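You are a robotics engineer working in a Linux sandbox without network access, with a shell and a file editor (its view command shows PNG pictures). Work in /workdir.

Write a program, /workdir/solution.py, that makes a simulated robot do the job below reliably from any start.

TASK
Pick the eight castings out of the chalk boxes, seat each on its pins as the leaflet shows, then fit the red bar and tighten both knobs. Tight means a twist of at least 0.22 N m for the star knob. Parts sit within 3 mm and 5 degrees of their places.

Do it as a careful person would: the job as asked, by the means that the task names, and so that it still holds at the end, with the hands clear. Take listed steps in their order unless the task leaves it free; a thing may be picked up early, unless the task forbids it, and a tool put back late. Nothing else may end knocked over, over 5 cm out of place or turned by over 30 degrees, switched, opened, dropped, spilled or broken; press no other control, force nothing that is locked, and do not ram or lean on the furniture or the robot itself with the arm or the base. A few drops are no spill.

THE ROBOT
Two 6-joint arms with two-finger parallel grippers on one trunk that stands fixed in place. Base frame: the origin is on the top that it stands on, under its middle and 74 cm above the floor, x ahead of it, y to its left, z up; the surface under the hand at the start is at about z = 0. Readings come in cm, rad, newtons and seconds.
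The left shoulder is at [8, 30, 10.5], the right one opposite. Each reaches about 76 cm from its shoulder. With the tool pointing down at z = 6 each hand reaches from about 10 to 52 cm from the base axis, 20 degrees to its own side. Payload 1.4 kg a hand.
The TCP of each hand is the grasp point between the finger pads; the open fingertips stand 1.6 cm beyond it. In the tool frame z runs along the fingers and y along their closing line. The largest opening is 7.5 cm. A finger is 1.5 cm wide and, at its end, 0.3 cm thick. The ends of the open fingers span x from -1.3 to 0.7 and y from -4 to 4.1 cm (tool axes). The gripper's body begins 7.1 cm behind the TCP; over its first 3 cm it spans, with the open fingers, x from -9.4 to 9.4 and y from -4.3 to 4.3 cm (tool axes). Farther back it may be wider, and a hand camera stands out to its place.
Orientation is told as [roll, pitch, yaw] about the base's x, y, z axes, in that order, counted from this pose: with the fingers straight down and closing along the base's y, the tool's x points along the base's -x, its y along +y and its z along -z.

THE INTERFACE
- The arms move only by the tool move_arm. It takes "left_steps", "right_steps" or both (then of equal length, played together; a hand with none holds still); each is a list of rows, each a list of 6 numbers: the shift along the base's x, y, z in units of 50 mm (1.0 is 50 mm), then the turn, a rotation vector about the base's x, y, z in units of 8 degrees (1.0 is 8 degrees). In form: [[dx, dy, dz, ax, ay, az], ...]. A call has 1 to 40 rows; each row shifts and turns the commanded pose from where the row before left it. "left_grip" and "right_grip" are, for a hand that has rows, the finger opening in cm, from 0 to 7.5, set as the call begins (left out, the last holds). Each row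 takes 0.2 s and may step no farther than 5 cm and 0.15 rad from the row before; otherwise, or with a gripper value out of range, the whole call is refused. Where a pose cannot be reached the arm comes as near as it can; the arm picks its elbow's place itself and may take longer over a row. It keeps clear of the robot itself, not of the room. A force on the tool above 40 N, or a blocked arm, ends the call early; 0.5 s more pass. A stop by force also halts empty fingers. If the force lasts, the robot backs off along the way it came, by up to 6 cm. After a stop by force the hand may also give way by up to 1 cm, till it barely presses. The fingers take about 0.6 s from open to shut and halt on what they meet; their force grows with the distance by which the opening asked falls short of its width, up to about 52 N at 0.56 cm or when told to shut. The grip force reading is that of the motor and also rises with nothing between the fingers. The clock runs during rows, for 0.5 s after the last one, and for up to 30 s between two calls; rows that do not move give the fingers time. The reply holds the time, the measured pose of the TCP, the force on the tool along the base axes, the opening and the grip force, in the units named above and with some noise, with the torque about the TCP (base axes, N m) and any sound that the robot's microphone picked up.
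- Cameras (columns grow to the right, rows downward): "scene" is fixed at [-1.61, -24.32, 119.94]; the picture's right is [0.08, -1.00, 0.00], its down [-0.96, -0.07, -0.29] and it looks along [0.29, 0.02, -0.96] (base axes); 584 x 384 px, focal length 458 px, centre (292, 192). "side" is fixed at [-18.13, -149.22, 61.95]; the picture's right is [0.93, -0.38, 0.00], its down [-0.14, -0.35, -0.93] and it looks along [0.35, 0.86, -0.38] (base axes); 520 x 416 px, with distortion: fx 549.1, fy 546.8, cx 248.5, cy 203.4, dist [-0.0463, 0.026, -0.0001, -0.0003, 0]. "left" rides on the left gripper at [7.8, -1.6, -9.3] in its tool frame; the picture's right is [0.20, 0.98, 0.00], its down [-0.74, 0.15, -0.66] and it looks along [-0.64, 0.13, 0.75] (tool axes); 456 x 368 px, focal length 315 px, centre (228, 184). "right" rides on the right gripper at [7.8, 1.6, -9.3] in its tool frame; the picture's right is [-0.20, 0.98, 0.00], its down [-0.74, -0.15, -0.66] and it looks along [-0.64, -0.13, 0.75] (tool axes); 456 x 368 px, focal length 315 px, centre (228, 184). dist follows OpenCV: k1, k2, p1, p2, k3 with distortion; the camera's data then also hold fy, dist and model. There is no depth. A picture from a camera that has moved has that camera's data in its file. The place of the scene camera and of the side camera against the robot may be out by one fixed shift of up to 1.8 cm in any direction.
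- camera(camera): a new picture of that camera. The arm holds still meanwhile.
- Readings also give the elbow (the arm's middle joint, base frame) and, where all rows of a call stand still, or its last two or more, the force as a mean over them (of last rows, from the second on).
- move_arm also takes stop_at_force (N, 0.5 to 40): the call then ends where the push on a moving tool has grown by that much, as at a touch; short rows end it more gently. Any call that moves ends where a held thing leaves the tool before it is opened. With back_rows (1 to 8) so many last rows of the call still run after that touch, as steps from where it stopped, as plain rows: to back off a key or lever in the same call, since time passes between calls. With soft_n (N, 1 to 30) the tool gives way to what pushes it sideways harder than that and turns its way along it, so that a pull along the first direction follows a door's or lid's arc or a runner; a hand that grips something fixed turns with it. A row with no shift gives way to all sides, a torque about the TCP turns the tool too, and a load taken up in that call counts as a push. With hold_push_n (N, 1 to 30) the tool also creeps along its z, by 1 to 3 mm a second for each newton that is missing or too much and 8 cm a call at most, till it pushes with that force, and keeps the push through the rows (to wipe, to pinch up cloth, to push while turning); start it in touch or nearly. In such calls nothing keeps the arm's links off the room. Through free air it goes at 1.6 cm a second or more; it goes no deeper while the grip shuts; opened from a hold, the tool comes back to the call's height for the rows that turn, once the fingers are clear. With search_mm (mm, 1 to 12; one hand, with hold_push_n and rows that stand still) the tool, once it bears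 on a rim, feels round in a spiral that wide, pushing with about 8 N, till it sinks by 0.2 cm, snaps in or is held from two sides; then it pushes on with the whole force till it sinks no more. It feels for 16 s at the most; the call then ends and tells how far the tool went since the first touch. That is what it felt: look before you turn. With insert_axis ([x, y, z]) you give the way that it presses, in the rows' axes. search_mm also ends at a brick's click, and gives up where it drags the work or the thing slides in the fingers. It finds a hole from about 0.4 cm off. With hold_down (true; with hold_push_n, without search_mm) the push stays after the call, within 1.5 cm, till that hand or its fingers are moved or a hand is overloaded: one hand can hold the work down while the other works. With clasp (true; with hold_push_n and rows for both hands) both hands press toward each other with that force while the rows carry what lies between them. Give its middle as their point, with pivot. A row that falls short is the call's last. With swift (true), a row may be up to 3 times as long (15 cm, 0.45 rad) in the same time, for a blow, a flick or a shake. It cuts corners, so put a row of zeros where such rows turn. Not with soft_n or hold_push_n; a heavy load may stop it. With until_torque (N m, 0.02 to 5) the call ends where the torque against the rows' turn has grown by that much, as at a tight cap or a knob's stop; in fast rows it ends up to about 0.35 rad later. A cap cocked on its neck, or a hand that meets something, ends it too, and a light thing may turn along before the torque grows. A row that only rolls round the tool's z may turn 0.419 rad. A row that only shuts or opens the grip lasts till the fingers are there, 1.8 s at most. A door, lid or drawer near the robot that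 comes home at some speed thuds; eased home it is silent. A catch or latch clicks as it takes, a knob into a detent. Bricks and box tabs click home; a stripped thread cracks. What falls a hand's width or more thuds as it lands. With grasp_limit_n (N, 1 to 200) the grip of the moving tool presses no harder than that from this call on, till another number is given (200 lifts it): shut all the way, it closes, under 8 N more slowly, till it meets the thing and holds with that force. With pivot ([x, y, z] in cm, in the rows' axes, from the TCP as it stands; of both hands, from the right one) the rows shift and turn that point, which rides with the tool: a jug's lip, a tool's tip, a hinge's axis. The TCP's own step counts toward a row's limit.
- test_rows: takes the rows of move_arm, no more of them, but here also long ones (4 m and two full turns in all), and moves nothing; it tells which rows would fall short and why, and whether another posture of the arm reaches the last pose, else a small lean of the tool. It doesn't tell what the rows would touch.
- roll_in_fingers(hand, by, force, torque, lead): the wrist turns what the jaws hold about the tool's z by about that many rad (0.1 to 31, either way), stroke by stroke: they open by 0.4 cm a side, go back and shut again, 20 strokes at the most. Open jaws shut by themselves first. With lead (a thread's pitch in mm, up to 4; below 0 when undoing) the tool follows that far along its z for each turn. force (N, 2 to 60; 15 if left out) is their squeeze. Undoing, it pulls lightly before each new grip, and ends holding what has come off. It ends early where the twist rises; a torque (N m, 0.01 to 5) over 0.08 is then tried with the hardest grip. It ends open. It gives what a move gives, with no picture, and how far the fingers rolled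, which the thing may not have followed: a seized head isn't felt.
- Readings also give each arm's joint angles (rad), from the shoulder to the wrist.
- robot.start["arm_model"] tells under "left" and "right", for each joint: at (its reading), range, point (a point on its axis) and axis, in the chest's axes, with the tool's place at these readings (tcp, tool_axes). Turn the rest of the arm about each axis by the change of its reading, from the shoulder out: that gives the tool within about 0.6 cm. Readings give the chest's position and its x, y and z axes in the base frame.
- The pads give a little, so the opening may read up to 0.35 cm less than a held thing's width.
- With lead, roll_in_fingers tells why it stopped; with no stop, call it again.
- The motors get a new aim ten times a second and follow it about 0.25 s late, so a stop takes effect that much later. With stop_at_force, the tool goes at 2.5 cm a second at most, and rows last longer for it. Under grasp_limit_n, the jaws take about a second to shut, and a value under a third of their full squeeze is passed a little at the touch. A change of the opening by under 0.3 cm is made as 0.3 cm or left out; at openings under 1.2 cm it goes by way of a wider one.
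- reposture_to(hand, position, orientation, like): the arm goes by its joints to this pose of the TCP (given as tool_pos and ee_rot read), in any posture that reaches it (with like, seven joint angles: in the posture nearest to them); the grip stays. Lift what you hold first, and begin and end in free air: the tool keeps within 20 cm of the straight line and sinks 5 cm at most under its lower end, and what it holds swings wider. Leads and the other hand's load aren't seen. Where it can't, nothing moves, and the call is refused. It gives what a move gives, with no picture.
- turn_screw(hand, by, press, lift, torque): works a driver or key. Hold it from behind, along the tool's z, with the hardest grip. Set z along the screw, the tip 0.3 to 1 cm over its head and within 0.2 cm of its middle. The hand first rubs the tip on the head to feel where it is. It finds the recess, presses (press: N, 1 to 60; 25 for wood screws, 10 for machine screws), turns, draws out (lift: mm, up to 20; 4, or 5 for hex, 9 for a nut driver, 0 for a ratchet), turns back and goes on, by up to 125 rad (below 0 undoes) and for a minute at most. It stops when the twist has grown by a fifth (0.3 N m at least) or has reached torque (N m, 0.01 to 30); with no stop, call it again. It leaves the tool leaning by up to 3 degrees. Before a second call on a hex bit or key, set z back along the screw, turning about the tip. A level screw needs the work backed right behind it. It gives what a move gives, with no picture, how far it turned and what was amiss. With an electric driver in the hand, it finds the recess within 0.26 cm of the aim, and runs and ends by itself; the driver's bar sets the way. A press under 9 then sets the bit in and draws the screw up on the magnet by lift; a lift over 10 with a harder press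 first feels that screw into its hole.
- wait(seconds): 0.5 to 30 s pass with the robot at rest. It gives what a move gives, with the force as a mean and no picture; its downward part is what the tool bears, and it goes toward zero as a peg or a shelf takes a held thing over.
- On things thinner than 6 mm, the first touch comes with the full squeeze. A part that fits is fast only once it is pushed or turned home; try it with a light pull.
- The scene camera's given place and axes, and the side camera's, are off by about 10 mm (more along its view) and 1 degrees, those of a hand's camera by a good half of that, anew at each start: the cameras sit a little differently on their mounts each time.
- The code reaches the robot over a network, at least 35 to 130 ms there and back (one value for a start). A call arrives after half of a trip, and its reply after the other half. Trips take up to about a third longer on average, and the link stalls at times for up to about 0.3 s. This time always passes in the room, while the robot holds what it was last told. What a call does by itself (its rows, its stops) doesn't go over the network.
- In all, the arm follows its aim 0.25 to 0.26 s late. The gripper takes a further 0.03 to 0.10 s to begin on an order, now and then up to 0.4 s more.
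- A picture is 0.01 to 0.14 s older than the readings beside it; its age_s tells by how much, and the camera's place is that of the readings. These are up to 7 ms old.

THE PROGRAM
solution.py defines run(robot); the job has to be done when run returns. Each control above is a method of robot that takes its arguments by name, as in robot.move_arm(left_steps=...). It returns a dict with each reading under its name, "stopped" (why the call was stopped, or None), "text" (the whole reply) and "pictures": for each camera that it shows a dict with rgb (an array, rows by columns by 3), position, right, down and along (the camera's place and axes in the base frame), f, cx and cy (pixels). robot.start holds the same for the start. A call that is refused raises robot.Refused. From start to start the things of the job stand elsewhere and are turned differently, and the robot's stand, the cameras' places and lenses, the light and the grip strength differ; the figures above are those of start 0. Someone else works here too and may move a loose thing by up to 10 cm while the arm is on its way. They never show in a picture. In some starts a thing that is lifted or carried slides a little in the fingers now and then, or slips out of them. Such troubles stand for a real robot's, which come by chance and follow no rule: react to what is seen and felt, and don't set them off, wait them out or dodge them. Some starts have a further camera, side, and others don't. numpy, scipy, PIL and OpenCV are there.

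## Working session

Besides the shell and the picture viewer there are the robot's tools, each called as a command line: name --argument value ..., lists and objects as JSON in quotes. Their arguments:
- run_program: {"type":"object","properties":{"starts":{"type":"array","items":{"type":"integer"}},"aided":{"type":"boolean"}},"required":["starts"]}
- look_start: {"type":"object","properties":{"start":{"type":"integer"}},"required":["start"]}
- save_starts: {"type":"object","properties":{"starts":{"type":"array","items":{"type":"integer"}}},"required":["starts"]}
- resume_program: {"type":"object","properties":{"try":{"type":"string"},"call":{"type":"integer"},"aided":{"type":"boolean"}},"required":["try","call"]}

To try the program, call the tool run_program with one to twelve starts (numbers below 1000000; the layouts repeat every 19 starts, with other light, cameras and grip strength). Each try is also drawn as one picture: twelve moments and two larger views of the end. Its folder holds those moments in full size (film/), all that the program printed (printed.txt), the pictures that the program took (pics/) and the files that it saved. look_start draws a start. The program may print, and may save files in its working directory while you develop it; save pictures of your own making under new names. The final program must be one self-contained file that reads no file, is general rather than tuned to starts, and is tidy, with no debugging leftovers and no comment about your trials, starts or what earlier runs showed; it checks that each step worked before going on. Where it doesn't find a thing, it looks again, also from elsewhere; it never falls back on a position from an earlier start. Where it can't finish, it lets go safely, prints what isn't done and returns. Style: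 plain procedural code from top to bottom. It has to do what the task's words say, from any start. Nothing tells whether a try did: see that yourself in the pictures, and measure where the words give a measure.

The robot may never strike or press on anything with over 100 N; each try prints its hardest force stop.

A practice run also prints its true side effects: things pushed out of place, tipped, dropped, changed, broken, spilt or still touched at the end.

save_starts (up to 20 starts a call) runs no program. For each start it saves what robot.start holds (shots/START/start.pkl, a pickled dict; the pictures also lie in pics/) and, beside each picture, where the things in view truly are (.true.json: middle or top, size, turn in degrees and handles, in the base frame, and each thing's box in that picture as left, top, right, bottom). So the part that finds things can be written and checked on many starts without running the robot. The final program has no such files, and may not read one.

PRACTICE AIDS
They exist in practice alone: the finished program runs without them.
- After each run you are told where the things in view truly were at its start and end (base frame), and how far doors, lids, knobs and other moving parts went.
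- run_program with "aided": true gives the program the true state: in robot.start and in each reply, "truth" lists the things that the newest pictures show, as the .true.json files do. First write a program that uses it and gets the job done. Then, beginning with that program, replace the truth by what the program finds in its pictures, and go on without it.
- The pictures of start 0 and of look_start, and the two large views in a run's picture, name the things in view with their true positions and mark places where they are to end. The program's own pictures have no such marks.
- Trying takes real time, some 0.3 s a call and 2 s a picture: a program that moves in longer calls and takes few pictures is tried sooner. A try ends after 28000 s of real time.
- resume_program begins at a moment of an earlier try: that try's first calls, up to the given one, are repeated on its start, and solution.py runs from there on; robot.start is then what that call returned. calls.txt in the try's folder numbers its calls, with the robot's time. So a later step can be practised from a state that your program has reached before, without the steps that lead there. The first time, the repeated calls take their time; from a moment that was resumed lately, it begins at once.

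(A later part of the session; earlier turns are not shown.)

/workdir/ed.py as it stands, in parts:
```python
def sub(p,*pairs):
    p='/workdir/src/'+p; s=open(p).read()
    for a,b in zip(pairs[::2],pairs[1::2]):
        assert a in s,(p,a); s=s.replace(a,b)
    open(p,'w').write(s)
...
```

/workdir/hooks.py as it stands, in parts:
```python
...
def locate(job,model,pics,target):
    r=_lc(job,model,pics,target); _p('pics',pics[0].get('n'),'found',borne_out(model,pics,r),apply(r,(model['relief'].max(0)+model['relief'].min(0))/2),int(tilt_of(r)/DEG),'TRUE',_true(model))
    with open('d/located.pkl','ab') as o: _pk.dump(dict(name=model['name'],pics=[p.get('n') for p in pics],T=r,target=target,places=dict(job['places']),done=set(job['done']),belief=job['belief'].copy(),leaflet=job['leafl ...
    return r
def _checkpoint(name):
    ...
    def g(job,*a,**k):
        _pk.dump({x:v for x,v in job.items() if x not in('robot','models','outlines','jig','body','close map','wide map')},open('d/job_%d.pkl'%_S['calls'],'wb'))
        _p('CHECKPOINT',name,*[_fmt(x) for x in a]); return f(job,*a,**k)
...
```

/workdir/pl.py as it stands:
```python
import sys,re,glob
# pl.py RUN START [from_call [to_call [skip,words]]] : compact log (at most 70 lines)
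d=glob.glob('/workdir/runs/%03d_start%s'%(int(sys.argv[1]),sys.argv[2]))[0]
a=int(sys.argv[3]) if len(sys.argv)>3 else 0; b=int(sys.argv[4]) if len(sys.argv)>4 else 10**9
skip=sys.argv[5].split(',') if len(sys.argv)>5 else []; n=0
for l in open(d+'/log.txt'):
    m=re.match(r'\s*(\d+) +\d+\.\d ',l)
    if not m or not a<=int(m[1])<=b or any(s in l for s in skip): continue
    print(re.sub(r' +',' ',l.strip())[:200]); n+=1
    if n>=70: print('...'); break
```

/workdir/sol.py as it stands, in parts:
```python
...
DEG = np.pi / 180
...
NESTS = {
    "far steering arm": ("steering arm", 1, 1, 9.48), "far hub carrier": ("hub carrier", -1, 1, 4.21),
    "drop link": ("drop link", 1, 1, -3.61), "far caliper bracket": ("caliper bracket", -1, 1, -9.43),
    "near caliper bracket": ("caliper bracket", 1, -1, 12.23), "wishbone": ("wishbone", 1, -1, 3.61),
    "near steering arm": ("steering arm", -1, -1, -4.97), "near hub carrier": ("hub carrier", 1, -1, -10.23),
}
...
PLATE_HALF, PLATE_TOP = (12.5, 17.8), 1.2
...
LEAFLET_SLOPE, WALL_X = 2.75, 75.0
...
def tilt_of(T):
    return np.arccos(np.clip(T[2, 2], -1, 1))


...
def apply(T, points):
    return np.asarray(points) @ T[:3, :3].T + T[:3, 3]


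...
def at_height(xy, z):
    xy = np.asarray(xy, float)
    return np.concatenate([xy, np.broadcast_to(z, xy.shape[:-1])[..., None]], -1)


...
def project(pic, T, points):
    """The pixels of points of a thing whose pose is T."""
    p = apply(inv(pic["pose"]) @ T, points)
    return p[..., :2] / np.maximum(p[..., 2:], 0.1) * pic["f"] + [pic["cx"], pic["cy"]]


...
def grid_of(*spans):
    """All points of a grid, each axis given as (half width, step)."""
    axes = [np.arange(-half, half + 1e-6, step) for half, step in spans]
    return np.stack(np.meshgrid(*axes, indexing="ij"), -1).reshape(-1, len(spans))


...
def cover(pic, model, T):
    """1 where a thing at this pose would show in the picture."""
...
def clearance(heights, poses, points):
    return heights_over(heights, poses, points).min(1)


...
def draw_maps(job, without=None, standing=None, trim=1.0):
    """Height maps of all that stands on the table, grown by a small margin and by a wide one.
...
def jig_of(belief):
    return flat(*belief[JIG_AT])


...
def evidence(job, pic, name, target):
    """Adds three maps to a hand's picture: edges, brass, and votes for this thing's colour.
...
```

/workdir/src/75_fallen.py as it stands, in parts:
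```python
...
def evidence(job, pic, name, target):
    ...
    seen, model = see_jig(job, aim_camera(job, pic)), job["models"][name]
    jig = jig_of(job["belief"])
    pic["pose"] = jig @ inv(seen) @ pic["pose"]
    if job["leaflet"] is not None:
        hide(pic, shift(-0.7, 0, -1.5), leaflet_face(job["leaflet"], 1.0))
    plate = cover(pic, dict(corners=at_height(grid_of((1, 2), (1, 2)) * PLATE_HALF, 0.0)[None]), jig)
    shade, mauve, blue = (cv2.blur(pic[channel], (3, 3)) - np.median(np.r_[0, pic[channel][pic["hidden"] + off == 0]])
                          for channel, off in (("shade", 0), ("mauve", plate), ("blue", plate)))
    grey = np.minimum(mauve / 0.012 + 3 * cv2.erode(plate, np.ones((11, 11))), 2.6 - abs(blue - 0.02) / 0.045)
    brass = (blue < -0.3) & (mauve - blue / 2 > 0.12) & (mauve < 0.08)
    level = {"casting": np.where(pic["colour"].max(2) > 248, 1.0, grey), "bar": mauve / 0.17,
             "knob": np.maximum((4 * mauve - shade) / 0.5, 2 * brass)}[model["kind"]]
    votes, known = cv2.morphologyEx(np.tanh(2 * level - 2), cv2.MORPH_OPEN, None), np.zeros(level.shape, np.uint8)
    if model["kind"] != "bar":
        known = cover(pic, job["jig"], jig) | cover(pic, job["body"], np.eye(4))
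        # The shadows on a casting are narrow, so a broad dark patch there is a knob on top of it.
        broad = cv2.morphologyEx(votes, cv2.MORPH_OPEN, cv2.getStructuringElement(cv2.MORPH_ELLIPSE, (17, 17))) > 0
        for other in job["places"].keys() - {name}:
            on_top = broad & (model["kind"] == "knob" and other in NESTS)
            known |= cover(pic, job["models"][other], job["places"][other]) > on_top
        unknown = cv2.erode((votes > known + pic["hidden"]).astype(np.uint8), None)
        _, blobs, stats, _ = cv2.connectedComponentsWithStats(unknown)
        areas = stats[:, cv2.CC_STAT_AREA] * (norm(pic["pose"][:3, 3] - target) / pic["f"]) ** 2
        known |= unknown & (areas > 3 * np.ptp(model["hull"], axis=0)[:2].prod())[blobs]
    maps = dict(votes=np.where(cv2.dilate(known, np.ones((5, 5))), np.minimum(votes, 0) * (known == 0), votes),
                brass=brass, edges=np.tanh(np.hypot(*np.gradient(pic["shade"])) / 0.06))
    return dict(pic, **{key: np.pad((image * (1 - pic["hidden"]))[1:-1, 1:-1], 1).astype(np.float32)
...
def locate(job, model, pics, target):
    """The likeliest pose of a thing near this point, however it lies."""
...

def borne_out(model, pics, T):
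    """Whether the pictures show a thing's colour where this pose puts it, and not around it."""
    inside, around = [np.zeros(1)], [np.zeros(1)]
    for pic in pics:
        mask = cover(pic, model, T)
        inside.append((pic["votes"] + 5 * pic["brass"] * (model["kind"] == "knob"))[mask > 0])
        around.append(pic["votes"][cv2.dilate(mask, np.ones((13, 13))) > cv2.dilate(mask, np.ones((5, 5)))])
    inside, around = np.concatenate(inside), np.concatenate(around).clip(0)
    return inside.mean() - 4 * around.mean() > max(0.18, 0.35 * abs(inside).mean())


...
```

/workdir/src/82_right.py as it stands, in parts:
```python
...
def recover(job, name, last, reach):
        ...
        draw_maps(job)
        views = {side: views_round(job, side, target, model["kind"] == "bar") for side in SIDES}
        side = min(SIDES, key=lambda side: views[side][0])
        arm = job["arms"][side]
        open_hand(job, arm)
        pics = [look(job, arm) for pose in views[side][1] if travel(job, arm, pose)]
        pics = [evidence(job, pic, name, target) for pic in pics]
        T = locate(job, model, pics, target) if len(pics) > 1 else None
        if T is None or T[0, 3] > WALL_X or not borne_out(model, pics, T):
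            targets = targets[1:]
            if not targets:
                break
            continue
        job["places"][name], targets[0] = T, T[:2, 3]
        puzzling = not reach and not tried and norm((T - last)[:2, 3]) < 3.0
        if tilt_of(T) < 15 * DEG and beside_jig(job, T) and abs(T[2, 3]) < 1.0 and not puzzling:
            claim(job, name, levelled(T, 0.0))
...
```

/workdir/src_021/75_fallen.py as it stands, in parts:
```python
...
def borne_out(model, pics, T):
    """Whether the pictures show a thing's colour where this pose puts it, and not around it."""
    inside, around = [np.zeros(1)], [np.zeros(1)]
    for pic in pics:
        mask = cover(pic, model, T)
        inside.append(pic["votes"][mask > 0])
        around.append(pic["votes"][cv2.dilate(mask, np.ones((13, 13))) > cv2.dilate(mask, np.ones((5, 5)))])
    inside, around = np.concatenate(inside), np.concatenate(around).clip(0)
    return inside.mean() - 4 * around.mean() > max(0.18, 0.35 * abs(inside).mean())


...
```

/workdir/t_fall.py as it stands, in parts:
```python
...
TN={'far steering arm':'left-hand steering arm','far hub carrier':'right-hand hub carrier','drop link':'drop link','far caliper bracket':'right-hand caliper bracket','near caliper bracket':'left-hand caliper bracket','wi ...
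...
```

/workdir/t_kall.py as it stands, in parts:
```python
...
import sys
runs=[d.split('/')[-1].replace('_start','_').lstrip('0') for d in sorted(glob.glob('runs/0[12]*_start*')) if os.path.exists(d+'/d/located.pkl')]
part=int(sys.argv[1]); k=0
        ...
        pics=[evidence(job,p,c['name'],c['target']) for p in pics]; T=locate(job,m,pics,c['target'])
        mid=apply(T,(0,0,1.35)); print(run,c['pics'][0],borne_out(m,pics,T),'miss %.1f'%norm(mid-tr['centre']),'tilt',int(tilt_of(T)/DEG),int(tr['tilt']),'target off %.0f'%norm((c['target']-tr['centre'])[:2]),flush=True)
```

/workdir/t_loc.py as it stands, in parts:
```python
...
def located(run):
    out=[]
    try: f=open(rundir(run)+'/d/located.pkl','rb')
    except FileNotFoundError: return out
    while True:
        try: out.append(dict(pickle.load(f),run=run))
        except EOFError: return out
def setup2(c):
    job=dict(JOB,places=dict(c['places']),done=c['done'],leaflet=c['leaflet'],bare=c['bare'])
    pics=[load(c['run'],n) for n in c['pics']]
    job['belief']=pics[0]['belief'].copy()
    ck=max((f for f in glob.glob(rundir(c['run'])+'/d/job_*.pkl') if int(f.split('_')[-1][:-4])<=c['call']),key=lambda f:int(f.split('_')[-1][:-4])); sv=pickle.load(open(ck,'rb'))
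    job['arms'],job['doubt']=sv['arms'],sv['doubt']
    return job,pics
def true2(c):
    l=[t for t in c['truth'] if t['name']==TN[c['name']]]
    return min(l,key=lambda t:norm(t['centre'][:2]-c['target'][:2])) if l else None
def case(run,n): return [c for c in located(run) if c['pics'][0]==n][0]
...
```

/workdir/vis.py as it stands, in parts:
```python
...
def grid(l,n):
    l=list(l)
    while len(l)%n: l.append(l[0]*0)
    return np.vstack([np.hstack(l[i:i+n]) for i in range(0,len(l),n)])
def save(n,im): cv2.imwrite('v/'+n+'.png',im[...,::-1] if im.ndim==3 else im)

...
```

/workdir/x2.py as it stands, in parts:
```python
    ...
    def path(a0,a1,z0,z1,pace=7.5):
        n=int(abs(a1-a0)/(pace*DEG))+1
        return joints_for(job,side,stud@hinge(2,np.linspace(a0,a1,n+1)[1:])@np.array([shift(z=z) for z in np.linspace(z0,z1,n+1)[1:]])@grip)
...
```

View /workdir/v/a.png

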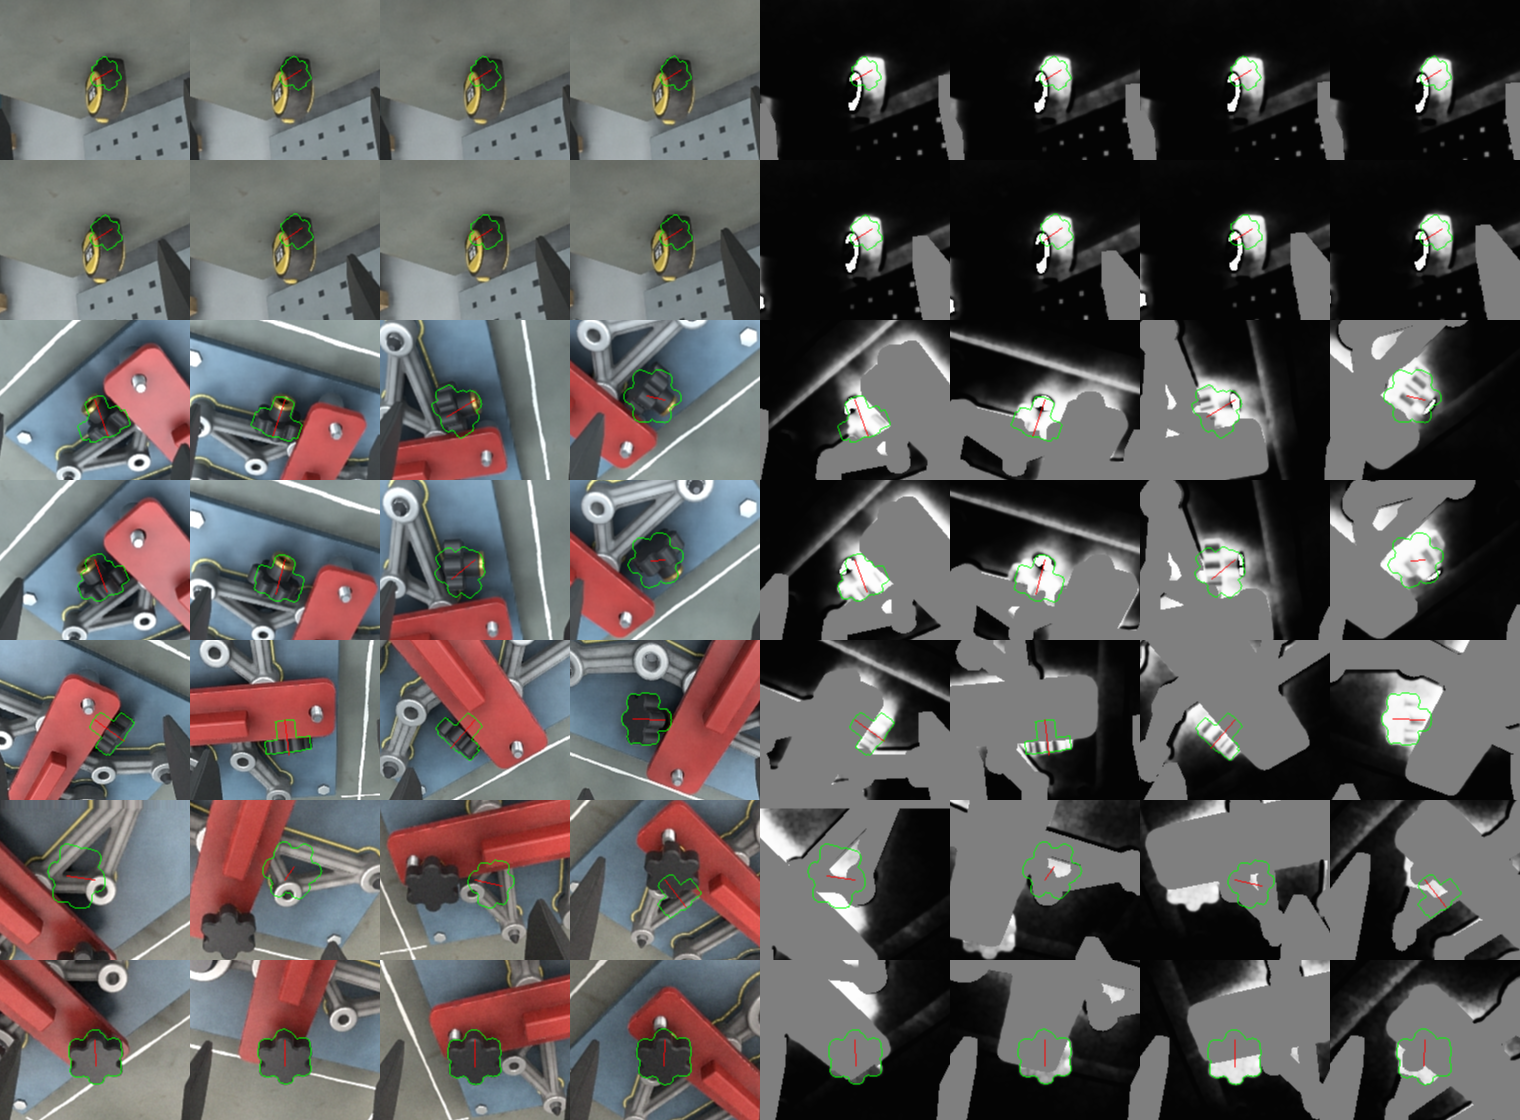

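```bash
cd /workdir && python pl.py 22 141 112 150 | grep -av "jig n" | cut -c1-190 | head -70; echo; python pl.py 22 144 84 100 | grep -av "jig n" | cut -c1-190 | head -30
```

```text
112 253.3 drive r 12 err [ 0.14 -0. -0.2 ] dq [ 0.02 0.45 -0.11 -0.12 -0.19 -0.18] F [-2.9, -0.2, -0.7] Mz 0.05 gap 7.51
113 253.3 look #31 <34.20 -16.83 13.91 yaw -72.4 tilt 0.3>
114 256.5 drive r 10 err [-0.01 0.04 -0.18] dq [ 0.1 0.5 -0.09 0.14 -0.01 0.08] F [-2.4, -0.8, -2.0] Mz -0.05 gap 7.51
115 256.5 look #32 <31.36 -19.78 13.93 yaw -12.1 tilt 0.5>
116 259.7 drive r 10 err [ 0.03 -0.12 0.12] dq [-0.16 -0.22 -0.05 0.03 -0.11 0.22] F [1.2, 0.0, -0.2] Mz 0.0 gap 7.51
117 259.7 look #33 <32.63 -23.72 14.24 yaw 47.8 tilt 0.2>
118 262.9 drive r 10 err [-0.01 0.05 0.07] dq [ 0.09 -0.49 0.42 -0.5 -0.01 -0.16] F [2.0, 0.2, 1.9] Mz -0.01 gap 7.51
119 262.9 look #34 <36.53 -24.41 14.16 yaw 107.7 tilt 0.4>
119 262.9 locate drop link [ 35.22 -20.66 2.5 ]
119 262.9 pics 31 found True [ 35.41 -22.31 2.3 ] 170 TRUE [35.9, -22.4, 2.2] y76 t180
119 262.9 => <35.18 -22.42 3.29 yaw 166.4 tilt 9.1>
120 262.9 scene #35
120 262.9 plan_righting left drop link
120 262.9 => {side=left grip=<-4.76 -0.84 -0.43 yaw -135.0 tilt 45.0> skew=<0.00 0.27 0.05 yaw 0.0 tilt 20.0> width=2.30 cost=22.83 stand=<40.01 18.97 4.60 yaw -105.0 tilt 68.0>}
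120 262.9 plan_righting right drop link
120 262.9 => {side=right grip=<-5.09 -0.29 -0.43 yaw 15.0 tilt 45.0> skew=<0.00 0.00 0.00 yaw 0.0 tilt 0.0> width=2.20 cost=21.02 stand=<39.04 -41.86 4.97 yaw -15.0 tilt 68.0>}
120 262.9 set_upright drop link {side=right grip=<-5.09 -0.29 -0.43 yaw 15.0 tilt 45.0> skew=<0.00 0.00 0.00 yaw 0.0 tilt 0.0> width=2.20 cost=21.02 stand=<39.04 -41.86 4.97 yaw -15.0 tilt 6
121 275.5 drive r 15 err [-0.04 -0.06 0.02] dq [-0.13 -0.34 -0.01 0.25 0.3 0.08] F [1.3, 1.8, 0.4] Mz 0.07 gap 7.51
122 275.5 look #36 <26.70 -19.76 7.95 yaw 147.7 tilt 42.8>
123 277.0 fingers 3.8 gap 3.81 force 0.1
124 278.6 drive r 2 err [-0.04 -0.04 -0. ] dq [ 0.28 0.05 0.22 -0.07 -0.42 -0.25] F [-0.5, 3.7, 0.6] Mz -0.05 gap 3.81
124 278.6 take right drop link <-5.09 -0.29 -0.43 yaw 15.0 tilt 45.0> 2.20 3.64
125 280.7 STOPPED stopped in row 8 (right hand): the force on the tool passed its limit at 52 N (the readings are from after the stop); the commanded pose is now the measured one
125 280.7 TEXT stopped in row 8 (right hand): the force on the tool passed its limit at 52 N (the readings are from after the stop); the commanded pose is now the measured one
125 280.7 drive r 7 err [-1.82 0.77 2.08] dq [ 4.72 -6. -3.28 13.4 1.1 -2.59] F [-1.9, -3.0, 4.2] Mz 0.32 gap 3.77
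126 282.1 STOPPED stopped in row 5 (right hand): the force on the tool passed its limit at 67 N (the readings are from after the stop); the commanded pose is now the measured one
126 282.1 TEXT stopped in row 5 (right hand): the force on the tool passed its limit at 67 N (the readings are from after the stop); the commanded pose is now the measured one
126 282.1 drive r 3 err [-1.6 0.82 2.14] dq [ 4.18 -6.1 -3.29 12.97 1.22 -0.69] F [-1.0, -2.6, 3.8] Mz 0.35 gap 3.77
127 284.9 drive r 8 err [-0.1 -0.25 -0.41] dq [-0.14 0.68 0.38 -0.01 0.22 -0.97] F [2.2, 0.7, -2.5] Mz 0.05 gap 3.81
127 284.9 => False
128 286.2 fingers 7.5 gap 7.51 force 0.1
130 298.3 drive r 28 err [-0.1 -0.12 -0.29] dq [-0.24 -0.73 1.51 -1.16 0.12 -0.19] F [-3.6, -0.7, -2.6] Mz 0.02 gap 7.51
131 299.1 reposture_to
133 299.8 look #37 <34.65 -18.55 14.08 yaw -76.0 tilt 0.2>
134 303.0 drive r 10 err [-0.05 -0.05 -0.06] dq [-0.01 0.44 -0.29 0.46 -0.05 0.27] F [-4.1, -1.7, -3.0] Mz -0.01 gap 7.51
135 303.0 look #38 <31.74 -21.39 14.06 yaw -15.3 tilt 0.6>
136 306.2 drive r 10 err [ 0.03 -0.01 0.01] dq [-0.1 0.19 -0.23 0.2 0.18 0.3 ] F [2.4, 1.1, 1.0] Mz -0.02 gap 7.51
137 306.2 look #39 <32.85 -25.21 14.07 yaw 44.6 tilt 0.3>
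138 309.5 drive r 10 err [0.06 0.01 0.08] dq [-0.04 -0.13 -0.03 -0.12 0.04 0.1 ] F [4.7, 0.3, 2.0] Mz -0.05 gap 7.51
139 309.5 look #40 <36.73 -26.24 14.20 yaw 104.5 tilt 0.1>
139 309.5 locate drop link [ 35.6 -22.4 2.5]
139 309.5 pics 37 found True [ 35.57 -22.3 2.25] 177 TRUE [35.9, -22.4, 2.2] y76 t180
139 309.5 => <35.37 -22.29 3.25 yaw 166.5 tilt 2.5>
140 309.5 scene #41
140 309.5 plan_righting left drop link
140 309.5 => {side=left grip=<-5.09 -0.29 -0.43 yaw -165.0 tilt 45.0> skew=<0.00 0.00 0.00 yaw 15.0 tilt 0.0> width=2.20 cost=27.53 stand=<37.14 12.96 4.97 yaw -105.0 tilt 68.0>}
140 309.5 plan_righting right drop link
140 309.5 => {side=right grip=<-5.09 0.29 -0.43 yaw 165.0 tilt 45.0> skew=<0.00 0.00 0.00 yaw -15.0 tilt 0.0> width=2.20 cost=24.65 stand=<39.24 -48.60 4.97 yaw 45.0 tilt 68.0>}
140 309.5 set_upright drop link {side=right grip=<-5.09 0.29 -0.43 yaw 165.0 tilt 45.0> skew=<0.00 0.00 0.00 yaw -15.0 tilt 0.0> width=2.20 cost=24.65 stand=<39.24 -48.60 4.97 yaw 45.0 tilt 
141 322.7 drive r 21 err [-0.03 -0.01 -0.02] dq [ 0.02 -0.16 0.14 -0.06 0.04 0.22] F [2.7, -0.6, 1.6] Mz 0.07 gap 7.51
142 322.7 look #42 <28.31 -21.59 5.63 yaw 15.7 tilt 45.5>
143 324.0 fingers 3.8 gap 3.81 force 0.0
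144 325.8 drive r 3 err [-0.14 -0.07 -0.01] dq [ 0.16 0.05 -0.26 0.81 -0.24 -0.11] F [-3.2, 0.7, 4.0] Mz -0.03 gap 3.77
144 325.8 take right drop link <-5.09 0.29 -0.43 yaw 150.0 tilt 45.0> 2.20 1.50
145 327.1 STOPPED stopped in row 4 (right hand): the force on the tool passed its limit at 40 N (the readings are from after the stop); the commanded pose is now the measured one
145 327.1 TEXT stopped in row 4 (right hand): the force on the tool passed its limit at 40 N (the readings are from after the stop); the commanded pose is now the measured one
145 327.1 drive r 3 err [-1.08 -0.24 1.14] dq [ 1.4 -4.1 -1.11 6.16 -1.46 -0.89] F [2.2, 0.7, -0.4] Mz 0.04 gap 3.81
146 328.6 drive r 2 err [-0.08 -0.31 0.46] dq [-0.38 -1.29 -0.35 1.47 -0.13 0.4 ] F [-1.7, 0.4, 4.1] Mz -0.03 gap 3.77
147 330.0 drive r 1 err [-0.06 -0.11 0.38] dq [ 0.02 -0.96 -0.28 1.01 -0.26 0.15] F [-4.6, -3.0, 9.4] Mz 0.02 gap 3.77
148 330.9 fingers 0.0 gap 2.07 force 50.7
...

84 217.0 drive l 10 err [ 0.01 -0.01 -0.02] dq [ 0.06 0.11 -0.06 0.04 -0.12 -0.04] F [3.1, -0.9, 2.5] Mz -0.04 gap 7.5
85 217.0 look #27 <33.08 16.23 14.09 yaw 70.5 tilt 0.2>
85 217.0 locate far hub carrier [34.28 19.97 2.5 ]
85 217.0 pics 24 found True [37.63 23.17 2.22] 174 TRUE [38.1, 22.1, 2.4] y93 t174
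85 217.0 => <37.85 23.44 3.19 yaw -174.7 tilt 5.5>
86 217.0 scene #28
86 217.0 plan_righting left far hub carrier
86 217.0 => {side=left grip=<-5.22 1.41 -0.43 yaw 150.0 tilt 45.0> skew=<0.00 0.00 0.00 yaw -15.0 tilt 0.0> width=2.29 cost=19.44 stand=<36.35 45.16 4.59 yaw 15.0 tilt 68.0>}
86 217.0 plan_righting right far hub carrier
86 217.0 => {side=right grip=<-5.22 1.41 -0.43 yaw 150.0 tilt 45.0> skew=<0.00 0.00 0.00 yaw -15.0 tilt 0.0> width=2.29 cost=21.13 stand=<40.09 -18.71 4.89 yaw 105.0 tilt 68.0>}
86 217.0 set_upright far hub carrier {side=left grip=<-5.22 1.41 -0.43 yaw 150.0 tilt 45.0> skew=<0.00 0.00 0.00 yaw -15.0 tilt 0.0> width=2.29 cost=19.44 stand=<36.35 45.16 4.59 yaw 15.0 ti
87 231.1 drive l 11 err [-0.03 0.05 -0.02] dq [ 0.37 -0.29 0.17 -0.15 -0.54 -0.24] F [2.7, -2.0, 1.2] Mz 0.05 gap 7.5
88 231.1 look #29 <31.03 20.30 6.85 yaw 50.5 tilt 39.2>
89 232.3 fingers 3.9 gap 3.89 force 0.0
90 233.7 drive l 1 err [-0.17 -0.05 -0.11] dq [ 0.01 -0.35 0.43 -0.26 -0.52 -0.35] F [0.2, -0.8, 1.4] Mz 0.05 gap 3.89
90 233.7 take left far hub carrier <-5.22 1.41 -0.43 yaw 135.0 tilt 45.0> 2.29 2.30
91 235.7 drive l 4 err [0.01 0.02 0.03] dq [-0.08 -0.02 0.01 -0. 0.21 0. ] F [0.1, -0.9, 1.5] Mz 0.04 gap 3.89
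92 236.6 fingers 0.0 gap 2.21 force 54.2
92 236.6 => True
93 238.8 STOPPED stopped in row 8 (left hand): the force on the tool passed its limit at 46 N (the readings are from after the stop); the commanded pose is now the measured one
93 238.8 TEXT stopped in row 8 (left hand): the force on the tool passed its limit at 46 N (the readings are from after the stop); the commanded pose is now the measured one
93 238.8 drive l 7 err [ 0.32 0.1 -3.85] dq [ 1.31 3.13 6.23 -9.36 -1.44 -0.09] F [-0.7, 0.0, 1.0] Mz 0.02 gap 0.0
93 238.8 set_down left <36.35 45.16 4.59 yaw 15.0 tilt 68.0>
93 238.8 let_go left 2.00
94 239.8 fingers 2.0 gap 2.0 force 0.1
95 242.4 drive l 7 err [-0.44 -0.1 -1.14] dq [-0.29 0.97 1.39 -0.83 -0.75 0.13] F [1.3, 1.6, -2.2] Mz -0.04 gap 2.0
96 243.8 fingers 7.5 gap 7.5 force 0.1
97 250.7 drive l 27 err [-0.52 -0.04 -0.98] dq [-0.98 -1.36 4.19 -2.8 1.38 0.15] F [-4.0, 0.3, -1.5] Mz 0.07 gap 7.5
98 251.5 reposture_to
100 252.3 look #30 <39.27 27.22 14.08 yaw -102.1 tilt 0.5>
```

```bash
cd /workdir && cat > t_kpix.py <<'E'
from t_loc import *
ims=[]
for a in sys.argv[1:]:
    run,n=a.split(':'); c=case(run,int(n)); job,pics=setup2(c); m=job['models'][c['name']]; T=c['T']
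    I=[];A=[]
    for p in pics:
        p=evidence(job,p,c['name'],c['target']); jig=jig_of(job['belief'])
        plate=cover(p,dict(corners=at_height(grid_of((1,2),(1,2))*PLATE_HALF,0.)[None]),jig)
        ch=np.dstack([cv2.blur(p[k],(3,3))-np.median(np.r_[0,p[k][p['hidden']+off==0]]) for k,off in (('shade',0),('mauve',plate),('blue',plate))])
        mask=cover(p,m,T); ok=p['votes']>0.05
        I.append(ch[(cv2.erode(mask,np.ones((5,5)))>0)&ok]); A.append(ch[(cv2.dilate(mask,np.ones((25,25)))>cv2.dilate(mask,np.ones((7,7))))&ok])
        u=tuple(map(float,project(p,T,np.array([0,0,1.3]))))
        ims+=[cv2.getRectSubPix(im,(150,130),u) for im in (p['rgb'],np.dstack([(np.clip(128+ch[...,2]*600,0,255)).astype(np.uint8)]*3))]
    I,A=np.concatenate(I),np.concatenate(A)
    q=lambda X:' | '.join(str(np.percentile(X[:,k],[10,50,90]).round(2)) for k in range(3)) if len(X) else ''
    print(a,'in ',len(I),q(I)); print(' '*len(a),'out',len(A),q(A))
save('a',grid(ims,8))
E
python t_kpix.py 22_141:159 22_141:177 22_114:178 22_144:256 20_117:259 20_120:145 20_119:148
```

```text
22_141:159 in  4121 [-1.03 -0.71 -0.42] | [0.01 0.04 0.05] | [-0.13  0.04  0.09]
           out 1545 [-0.97 -0.59 -0.48] | [0.01 0.02 0.02] | [0.14 0.21 0.24]
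22_141:177 in  4962 [-1.1  -0.75 -0.46] | [0.02 0.04 0.05] | [-0.04  0.04  0.12]
           out 1576 [-0.79 -0.54 -0.46] | [0.01 0.02 0.03] | [0.06 0.19 0.24]
22_114:178 in  2807 [-0.93 -0.75 -0.46] | [0.03 0.04 0.05] | [0.01 0.03 0.06]
           out 1250 [-0.92 -0.7  -0.51] | [0.01 0.02 0.03] | [0.14 0.19 0.22]
22_144:256 in  1523 [-0.67 -0.63 -0.43] | [0.03 0.04 0.04] | [0.05 0.06 0.08]
           out 12 [-0.69 -0.51 -0.43] | [0.02 0.02 0.03] | [0.14 0.15 0.16]
20_117:259 in  4575 [-0.84 -0.61 -0.51] | [0.03 0.04 0.05] | [0.01 0.06 0.08]
           out 541 [-1.23 -0.76 -0.49] | [0.01 0.02 0.04] | [0.02 0.2  0.24]
20_120:145 in  5856 [-0.77 -0.63 -0.52] | [0.03 0.04 0.04] | [0.03 0.04 0.05]
           out 597 [-0.59 -0.53 -0.47] | [0.   0.01 0.02] | [0.13 0.21 0.24]
20_119:148 in  4424 [-0.75 -0.55 -0.45] | [0.03 0.04 0.04] | [0.03 0.04 0.05]
           out 5 [-0.59 -0.56 -0.51] | [0.   0.   0.01] | [-0.  0.  0.]
```

View /workdir/v/a.png

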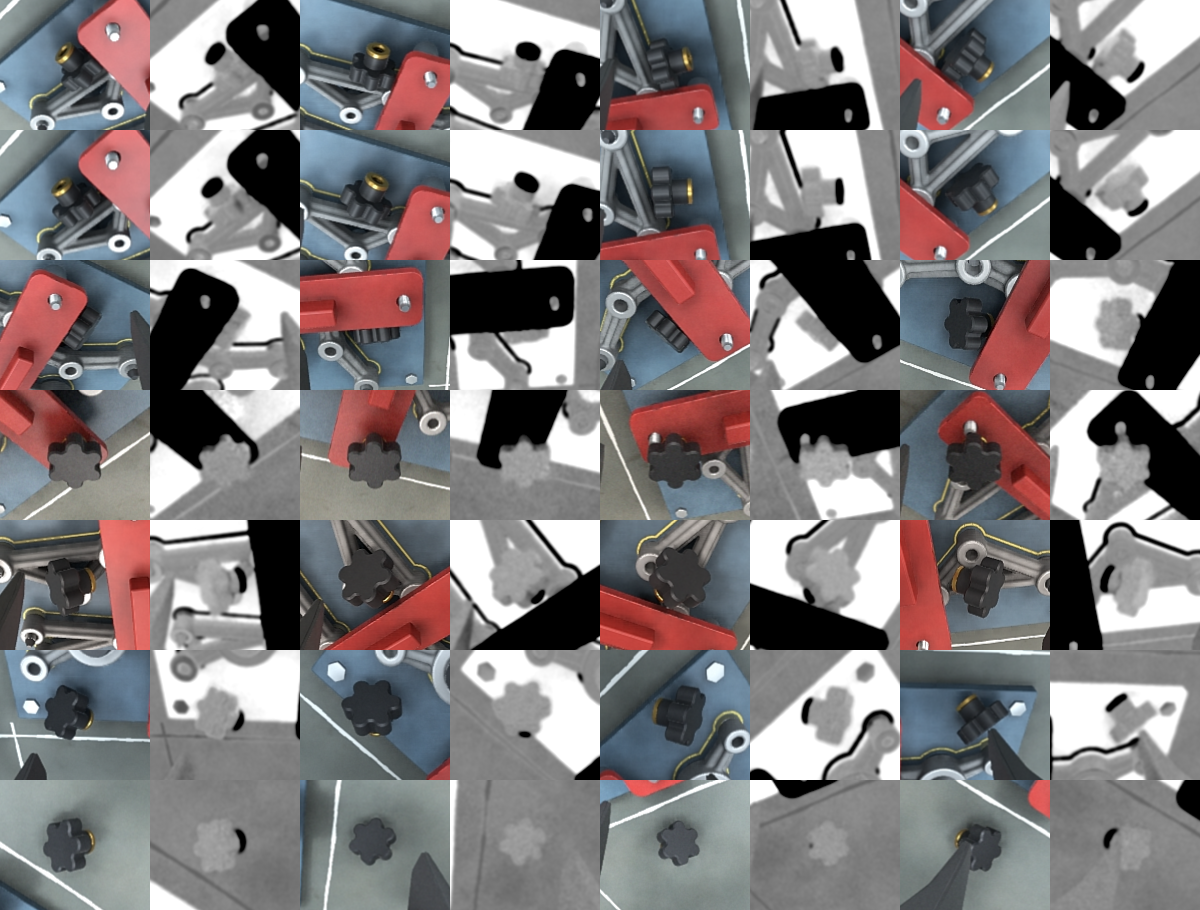

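```bash
cd /workdir && python - <<'E'
from ed import *
sub('75_fallen.py','''        inside.append((pic["votes"] + 5 * pic["brass"] * (model["kind"] == "knob"))[mask > 0])
''','''        inside.append(pic["votes"][mask > 0])
''','''    grey = np.minimum(mauve / 0.012 + 3 * cv2.erode(plate, np.ones((11, 11))), 2.6 - abs(blue - 0.02) / 0.045)
''','''    neutral = 2.6 - abs(blue - 0.02) / 0.045
    grey = np.minimum(mauve / 0.012 + 3 * cv2.erode(plate, np.ones((11, 11))), neutral)
    black = np.minimum((4 * mauve - shade) / 0.5, neutral + 0.7)
''','''np.maximum((4 * mauve - shade) / 0.5, 2 * brass)''','''np.maximum(black, 2 * brass)''',
'''        # The shadows on a casting are narrow, so a broad dark patch there is a knob on top of it.
''','''        # Shadows are narrow, so a broad black patch on a casting or on the bar is a knob that lies on top.
''','''on_top = broad & (model["kind"] == "knob" and other in NESTS)''','''on_top = broad & (model["kind"] == "knob" != job["models"][other]["kind"])''',
'''def borne_out(model, pics, T):
    """Whether the pictures show a thing's colour where this pose puts it, and not around it."""
''','''def borne_out(job, model, pics, T):
    """Whether a thing at this pose rests on something, and the pictures show its colour there and not around it."""
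    if T[0, 3] > WALL_X or clearance(job["close map"], T[None], model["relief"])[0] > 0.7:
        return False
''')
sub('82_right.py','''if T is None or T[0, 3] > WALL_X or not borne_out(model, pics, T):''','''if T is None or not borne_out(job, model, pics, T):''')
E
sed -i 's/borne_out(model,pics,r)/borne_out(job,model,pics,r)/' hooks.py; sed -i 's/borne_out(m,pics,T)/borne_out(job,m,pics,T)/' t_kall.py
cat > t_lall.py <<'E'
from t_loc import *
import sys
runs=[d.split('/')[-1].replace('_start','_').lstrip('0') for d in sorted(glob.glob('runs/0[12]*_start*')) if os.path.exists(d+'/d/located.pkl')]
part=int(sys.argv[1]); k=0; redo=sys.argv[2]
for run in runs:
    for c in located(run):
        if not c.get('truth') or not true2(c): continue
        if ('knob' in c['name'])!=(redo=='knob'): continue
        k+=1
        if k%2!=part: continue
        job,pics=setup2(c); m=job['models'][c['name']]; draw_maps(job)
        if redo=='knob':
            pics=[evidence(job,p,c['name'],c['target']) for p in pics]; T=locate(job,m,pics,c['target']); ok=borne_out(job,m,pics,T)
        else: T=c['T']; ok=None
        mid=apply(T,(m['relief'].max(0)+m['relief'].min(0))/2)
        tr=min([t for t in c['truth'] if t['name']==TN[c['name']]],key=lambda t:norm(mid-t['centre']))
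        print(run,c['pics'][0],ok,'miss %.1f'%norm(mid-tr['centre']),'tilt',int(tilt_of(T)/DEG),int(tr['tilt']),'off %.0f'%norm((c['target']-tr['centre'])[:2]),'gap %.2f'%clearance(job['close map'],T[None],m['relief'])[0],flush=True)
E
./build.sh x4.py; (timeout 560 python t_lall.py 0 knob > /tmp/k0 & timeout 560 python t_lall.py 1 knob > /tmp/k1; wait); sort /tmp/k0 /tmp/k1 > /tmp/knew; wc -l /tmp/knew; awk '($3=="True" && $5>1.6) || ($3=="False" && $10<8)' /tmp/knew; echo; awk '$3=="True" && $5<=1.6' /tmp/knew | awk '{print $1,$2,$5,$7"/"$8,$12}' | paste - - - -
```

```text
117 /tmp/knew
15_224 142 True miss 1.7 tilt 1 0 off 2 gap -3.52
15_226 106 True miss 1.8 tilt 0 0 off 2 gap -3.05
20_117 275 True miss 1.7 tilt 123 60 off 16 gap -1.31
22_114 261 True miss 82.0 tilt 125 58 off 83 gap -2.87
22_141 189 True miss 1.8 tilt 52 90 off 18 gap -3.32

13_101 225 0.9 60/59 -0.39	13_101 232 0.9 2/0 -3.06	13_103 172 0.5 51/54 -2.59	13_103 179 0.7 2/0 -2.90
14_105 167 0.6 88/90 -1.62	14_105 174 0.7 2/0 -3.35	15_211 104 0.4 1/0 -2.89	15_211 97 0.4 55/59 -2.81
15_224 113 1.3 179/180 -0.18	15_224 117 1.3 179/180 -2.58	15_224 123 0.9 90/90 -4.33	15_224 129 1.3 90/90 -2.78
15_224 135 1.4 56/58 -3.61	20_112 135 0.8 179/180 -0.02	20_112 139 0.8 178/180 -2.69	20_112 145 0.7 86/90 -4.00
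20_112 152 0.7 7/0 -3.76	20_117 259 0.7 57/60 -0.39	20_117 283 0.6 4/0 -0.07	20_119 148 0.5 56/57 -0.20
20_119 152 0.5 55/57 -3.24	20_119 159 0.4 3/0 -2.76	20_119 172 0.3 179/180 -0.14	20_119 176 0.5 178/180 -2.68
20_119 182 0.8 86/90 -4.44	20_119 188 0.6 4/0 -3.44	20_120 145 0.9 55/57 -0.00	20_120 152 0.8 0/0 -3.30
20_121 147 1.3 0/0 -3.39	22_114 178 0.5 57/58 -3.16	22_114 182 0.4 62/58 -2.99	22_114 186 0.5 57/58 -3.20
22_114 206 0.5 58/58 -3.16	22_114 210 0.5 56/58 -3.31	22_114 216 0.5 57/58 -3.33	22_122 254 0.7 1/0 -2.99
22_140 153 1.0 1/0 -2.65	22_141 159 0.3 88/90 -2.75	22_141 171 0.4 88/90 -3.38	22_141 177 0.4 87/90 -3.38
22_141 185 0.4 87/90 -3.83	22_141 193 0.4 87/90 -4.01	22_141 197 1.2 50/90 -3.55	22_141 201 0.4 86/90 -3.19
22_141 205 1.2 57/90 -3.07	22_141 209 0.4 88/90 -3.84	22_141 215 0.4 88/90 -3.80	
```

```bash
cd /workdir; ls; wc -l src/*.py; cat build.sh
```

```text
V.pkl
a1.py
a2.py
a3.py
a4.py
ba.py
ba2.pkl
ba2.py
ba3.py
ba4.py
best.pkl
build.sh
cal.py
dev.py
dv.py
e1.py
e2.py
e3.py
e4.py
e5.py
ed.py
fing.py
fing2.py
found.pkl
hooks.py
kc.pkl
kin.py
ks.pkl
lint.py
p1.txt
p2.txt
pics
pl.py
probeL.pkl
rand.pkl
rand.txt
resume.txt
rows.pkl
runs
shots
sm.sh
sol.py
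sol_bg.py
sol_v20.py
solution.py
src
src_011
src_021
start0
t7.py
t_243.py
t_243b.py
t_all.py
t_app.py
t_bias.py
t_bo.py
t_body.py
t_c107.py
t_cal.py
t_cases.py
t_ch.py
t_chroma.py
t_col.py
t_dist.py
t_ev.py
t_f2.py
t_fall.py
t_fr.py
t_hand.py
t_k.py
t_kall.py
t_kc.py
t_kh.py
t_kh2.py
t_knob.py
t_kpix.py
t_kr.py
t_kr2.py
t_kr3.py
t_kraw.py
t_ks.py
t_ks2.py
t_ks3.py
t_kz.py
t_lall.py
t_load.py
t_loc.py
t_mv.py
t_near.py
t_onjig.py
t_plan.py
t_probe.py
t_probe2.py
t_r2.py
t_rand.py
t_right.py
t_sc2.py
t_scene.py
t_show.py
t_sk.py
t_v.py
t_wb.py
truth.py
v
views.pkl
vis.py
x1.py
x2.py
x3.py
x4.py
x5.py
   135 src/00_head.py
    96 src/10_geom.py
   115 src/20_edges.py
   205 src/30_models.py
   216 src/40_find.py
   296 src/50_arm.py
   151 src/60_see.py
   161 src/65_things.py
   121 src/70_plan.py
   139 src/75_fallen.py
   211 src/80_handle.py
   142 src/82_right.py
   105 src/85_knob.py
   105 src/90_run.py
  2198 total
#!/bin/bash
# ./build.sh [extra.py] : sol.py = the program; solution.py = program + tracing (+ experiment)
cd /workdir; cat src/*.py > sol.py; cat sol.py hooks.py $1 > solution.py; python -m pyflakes sol.py 2>/dev/null; python -c "import sol"
```

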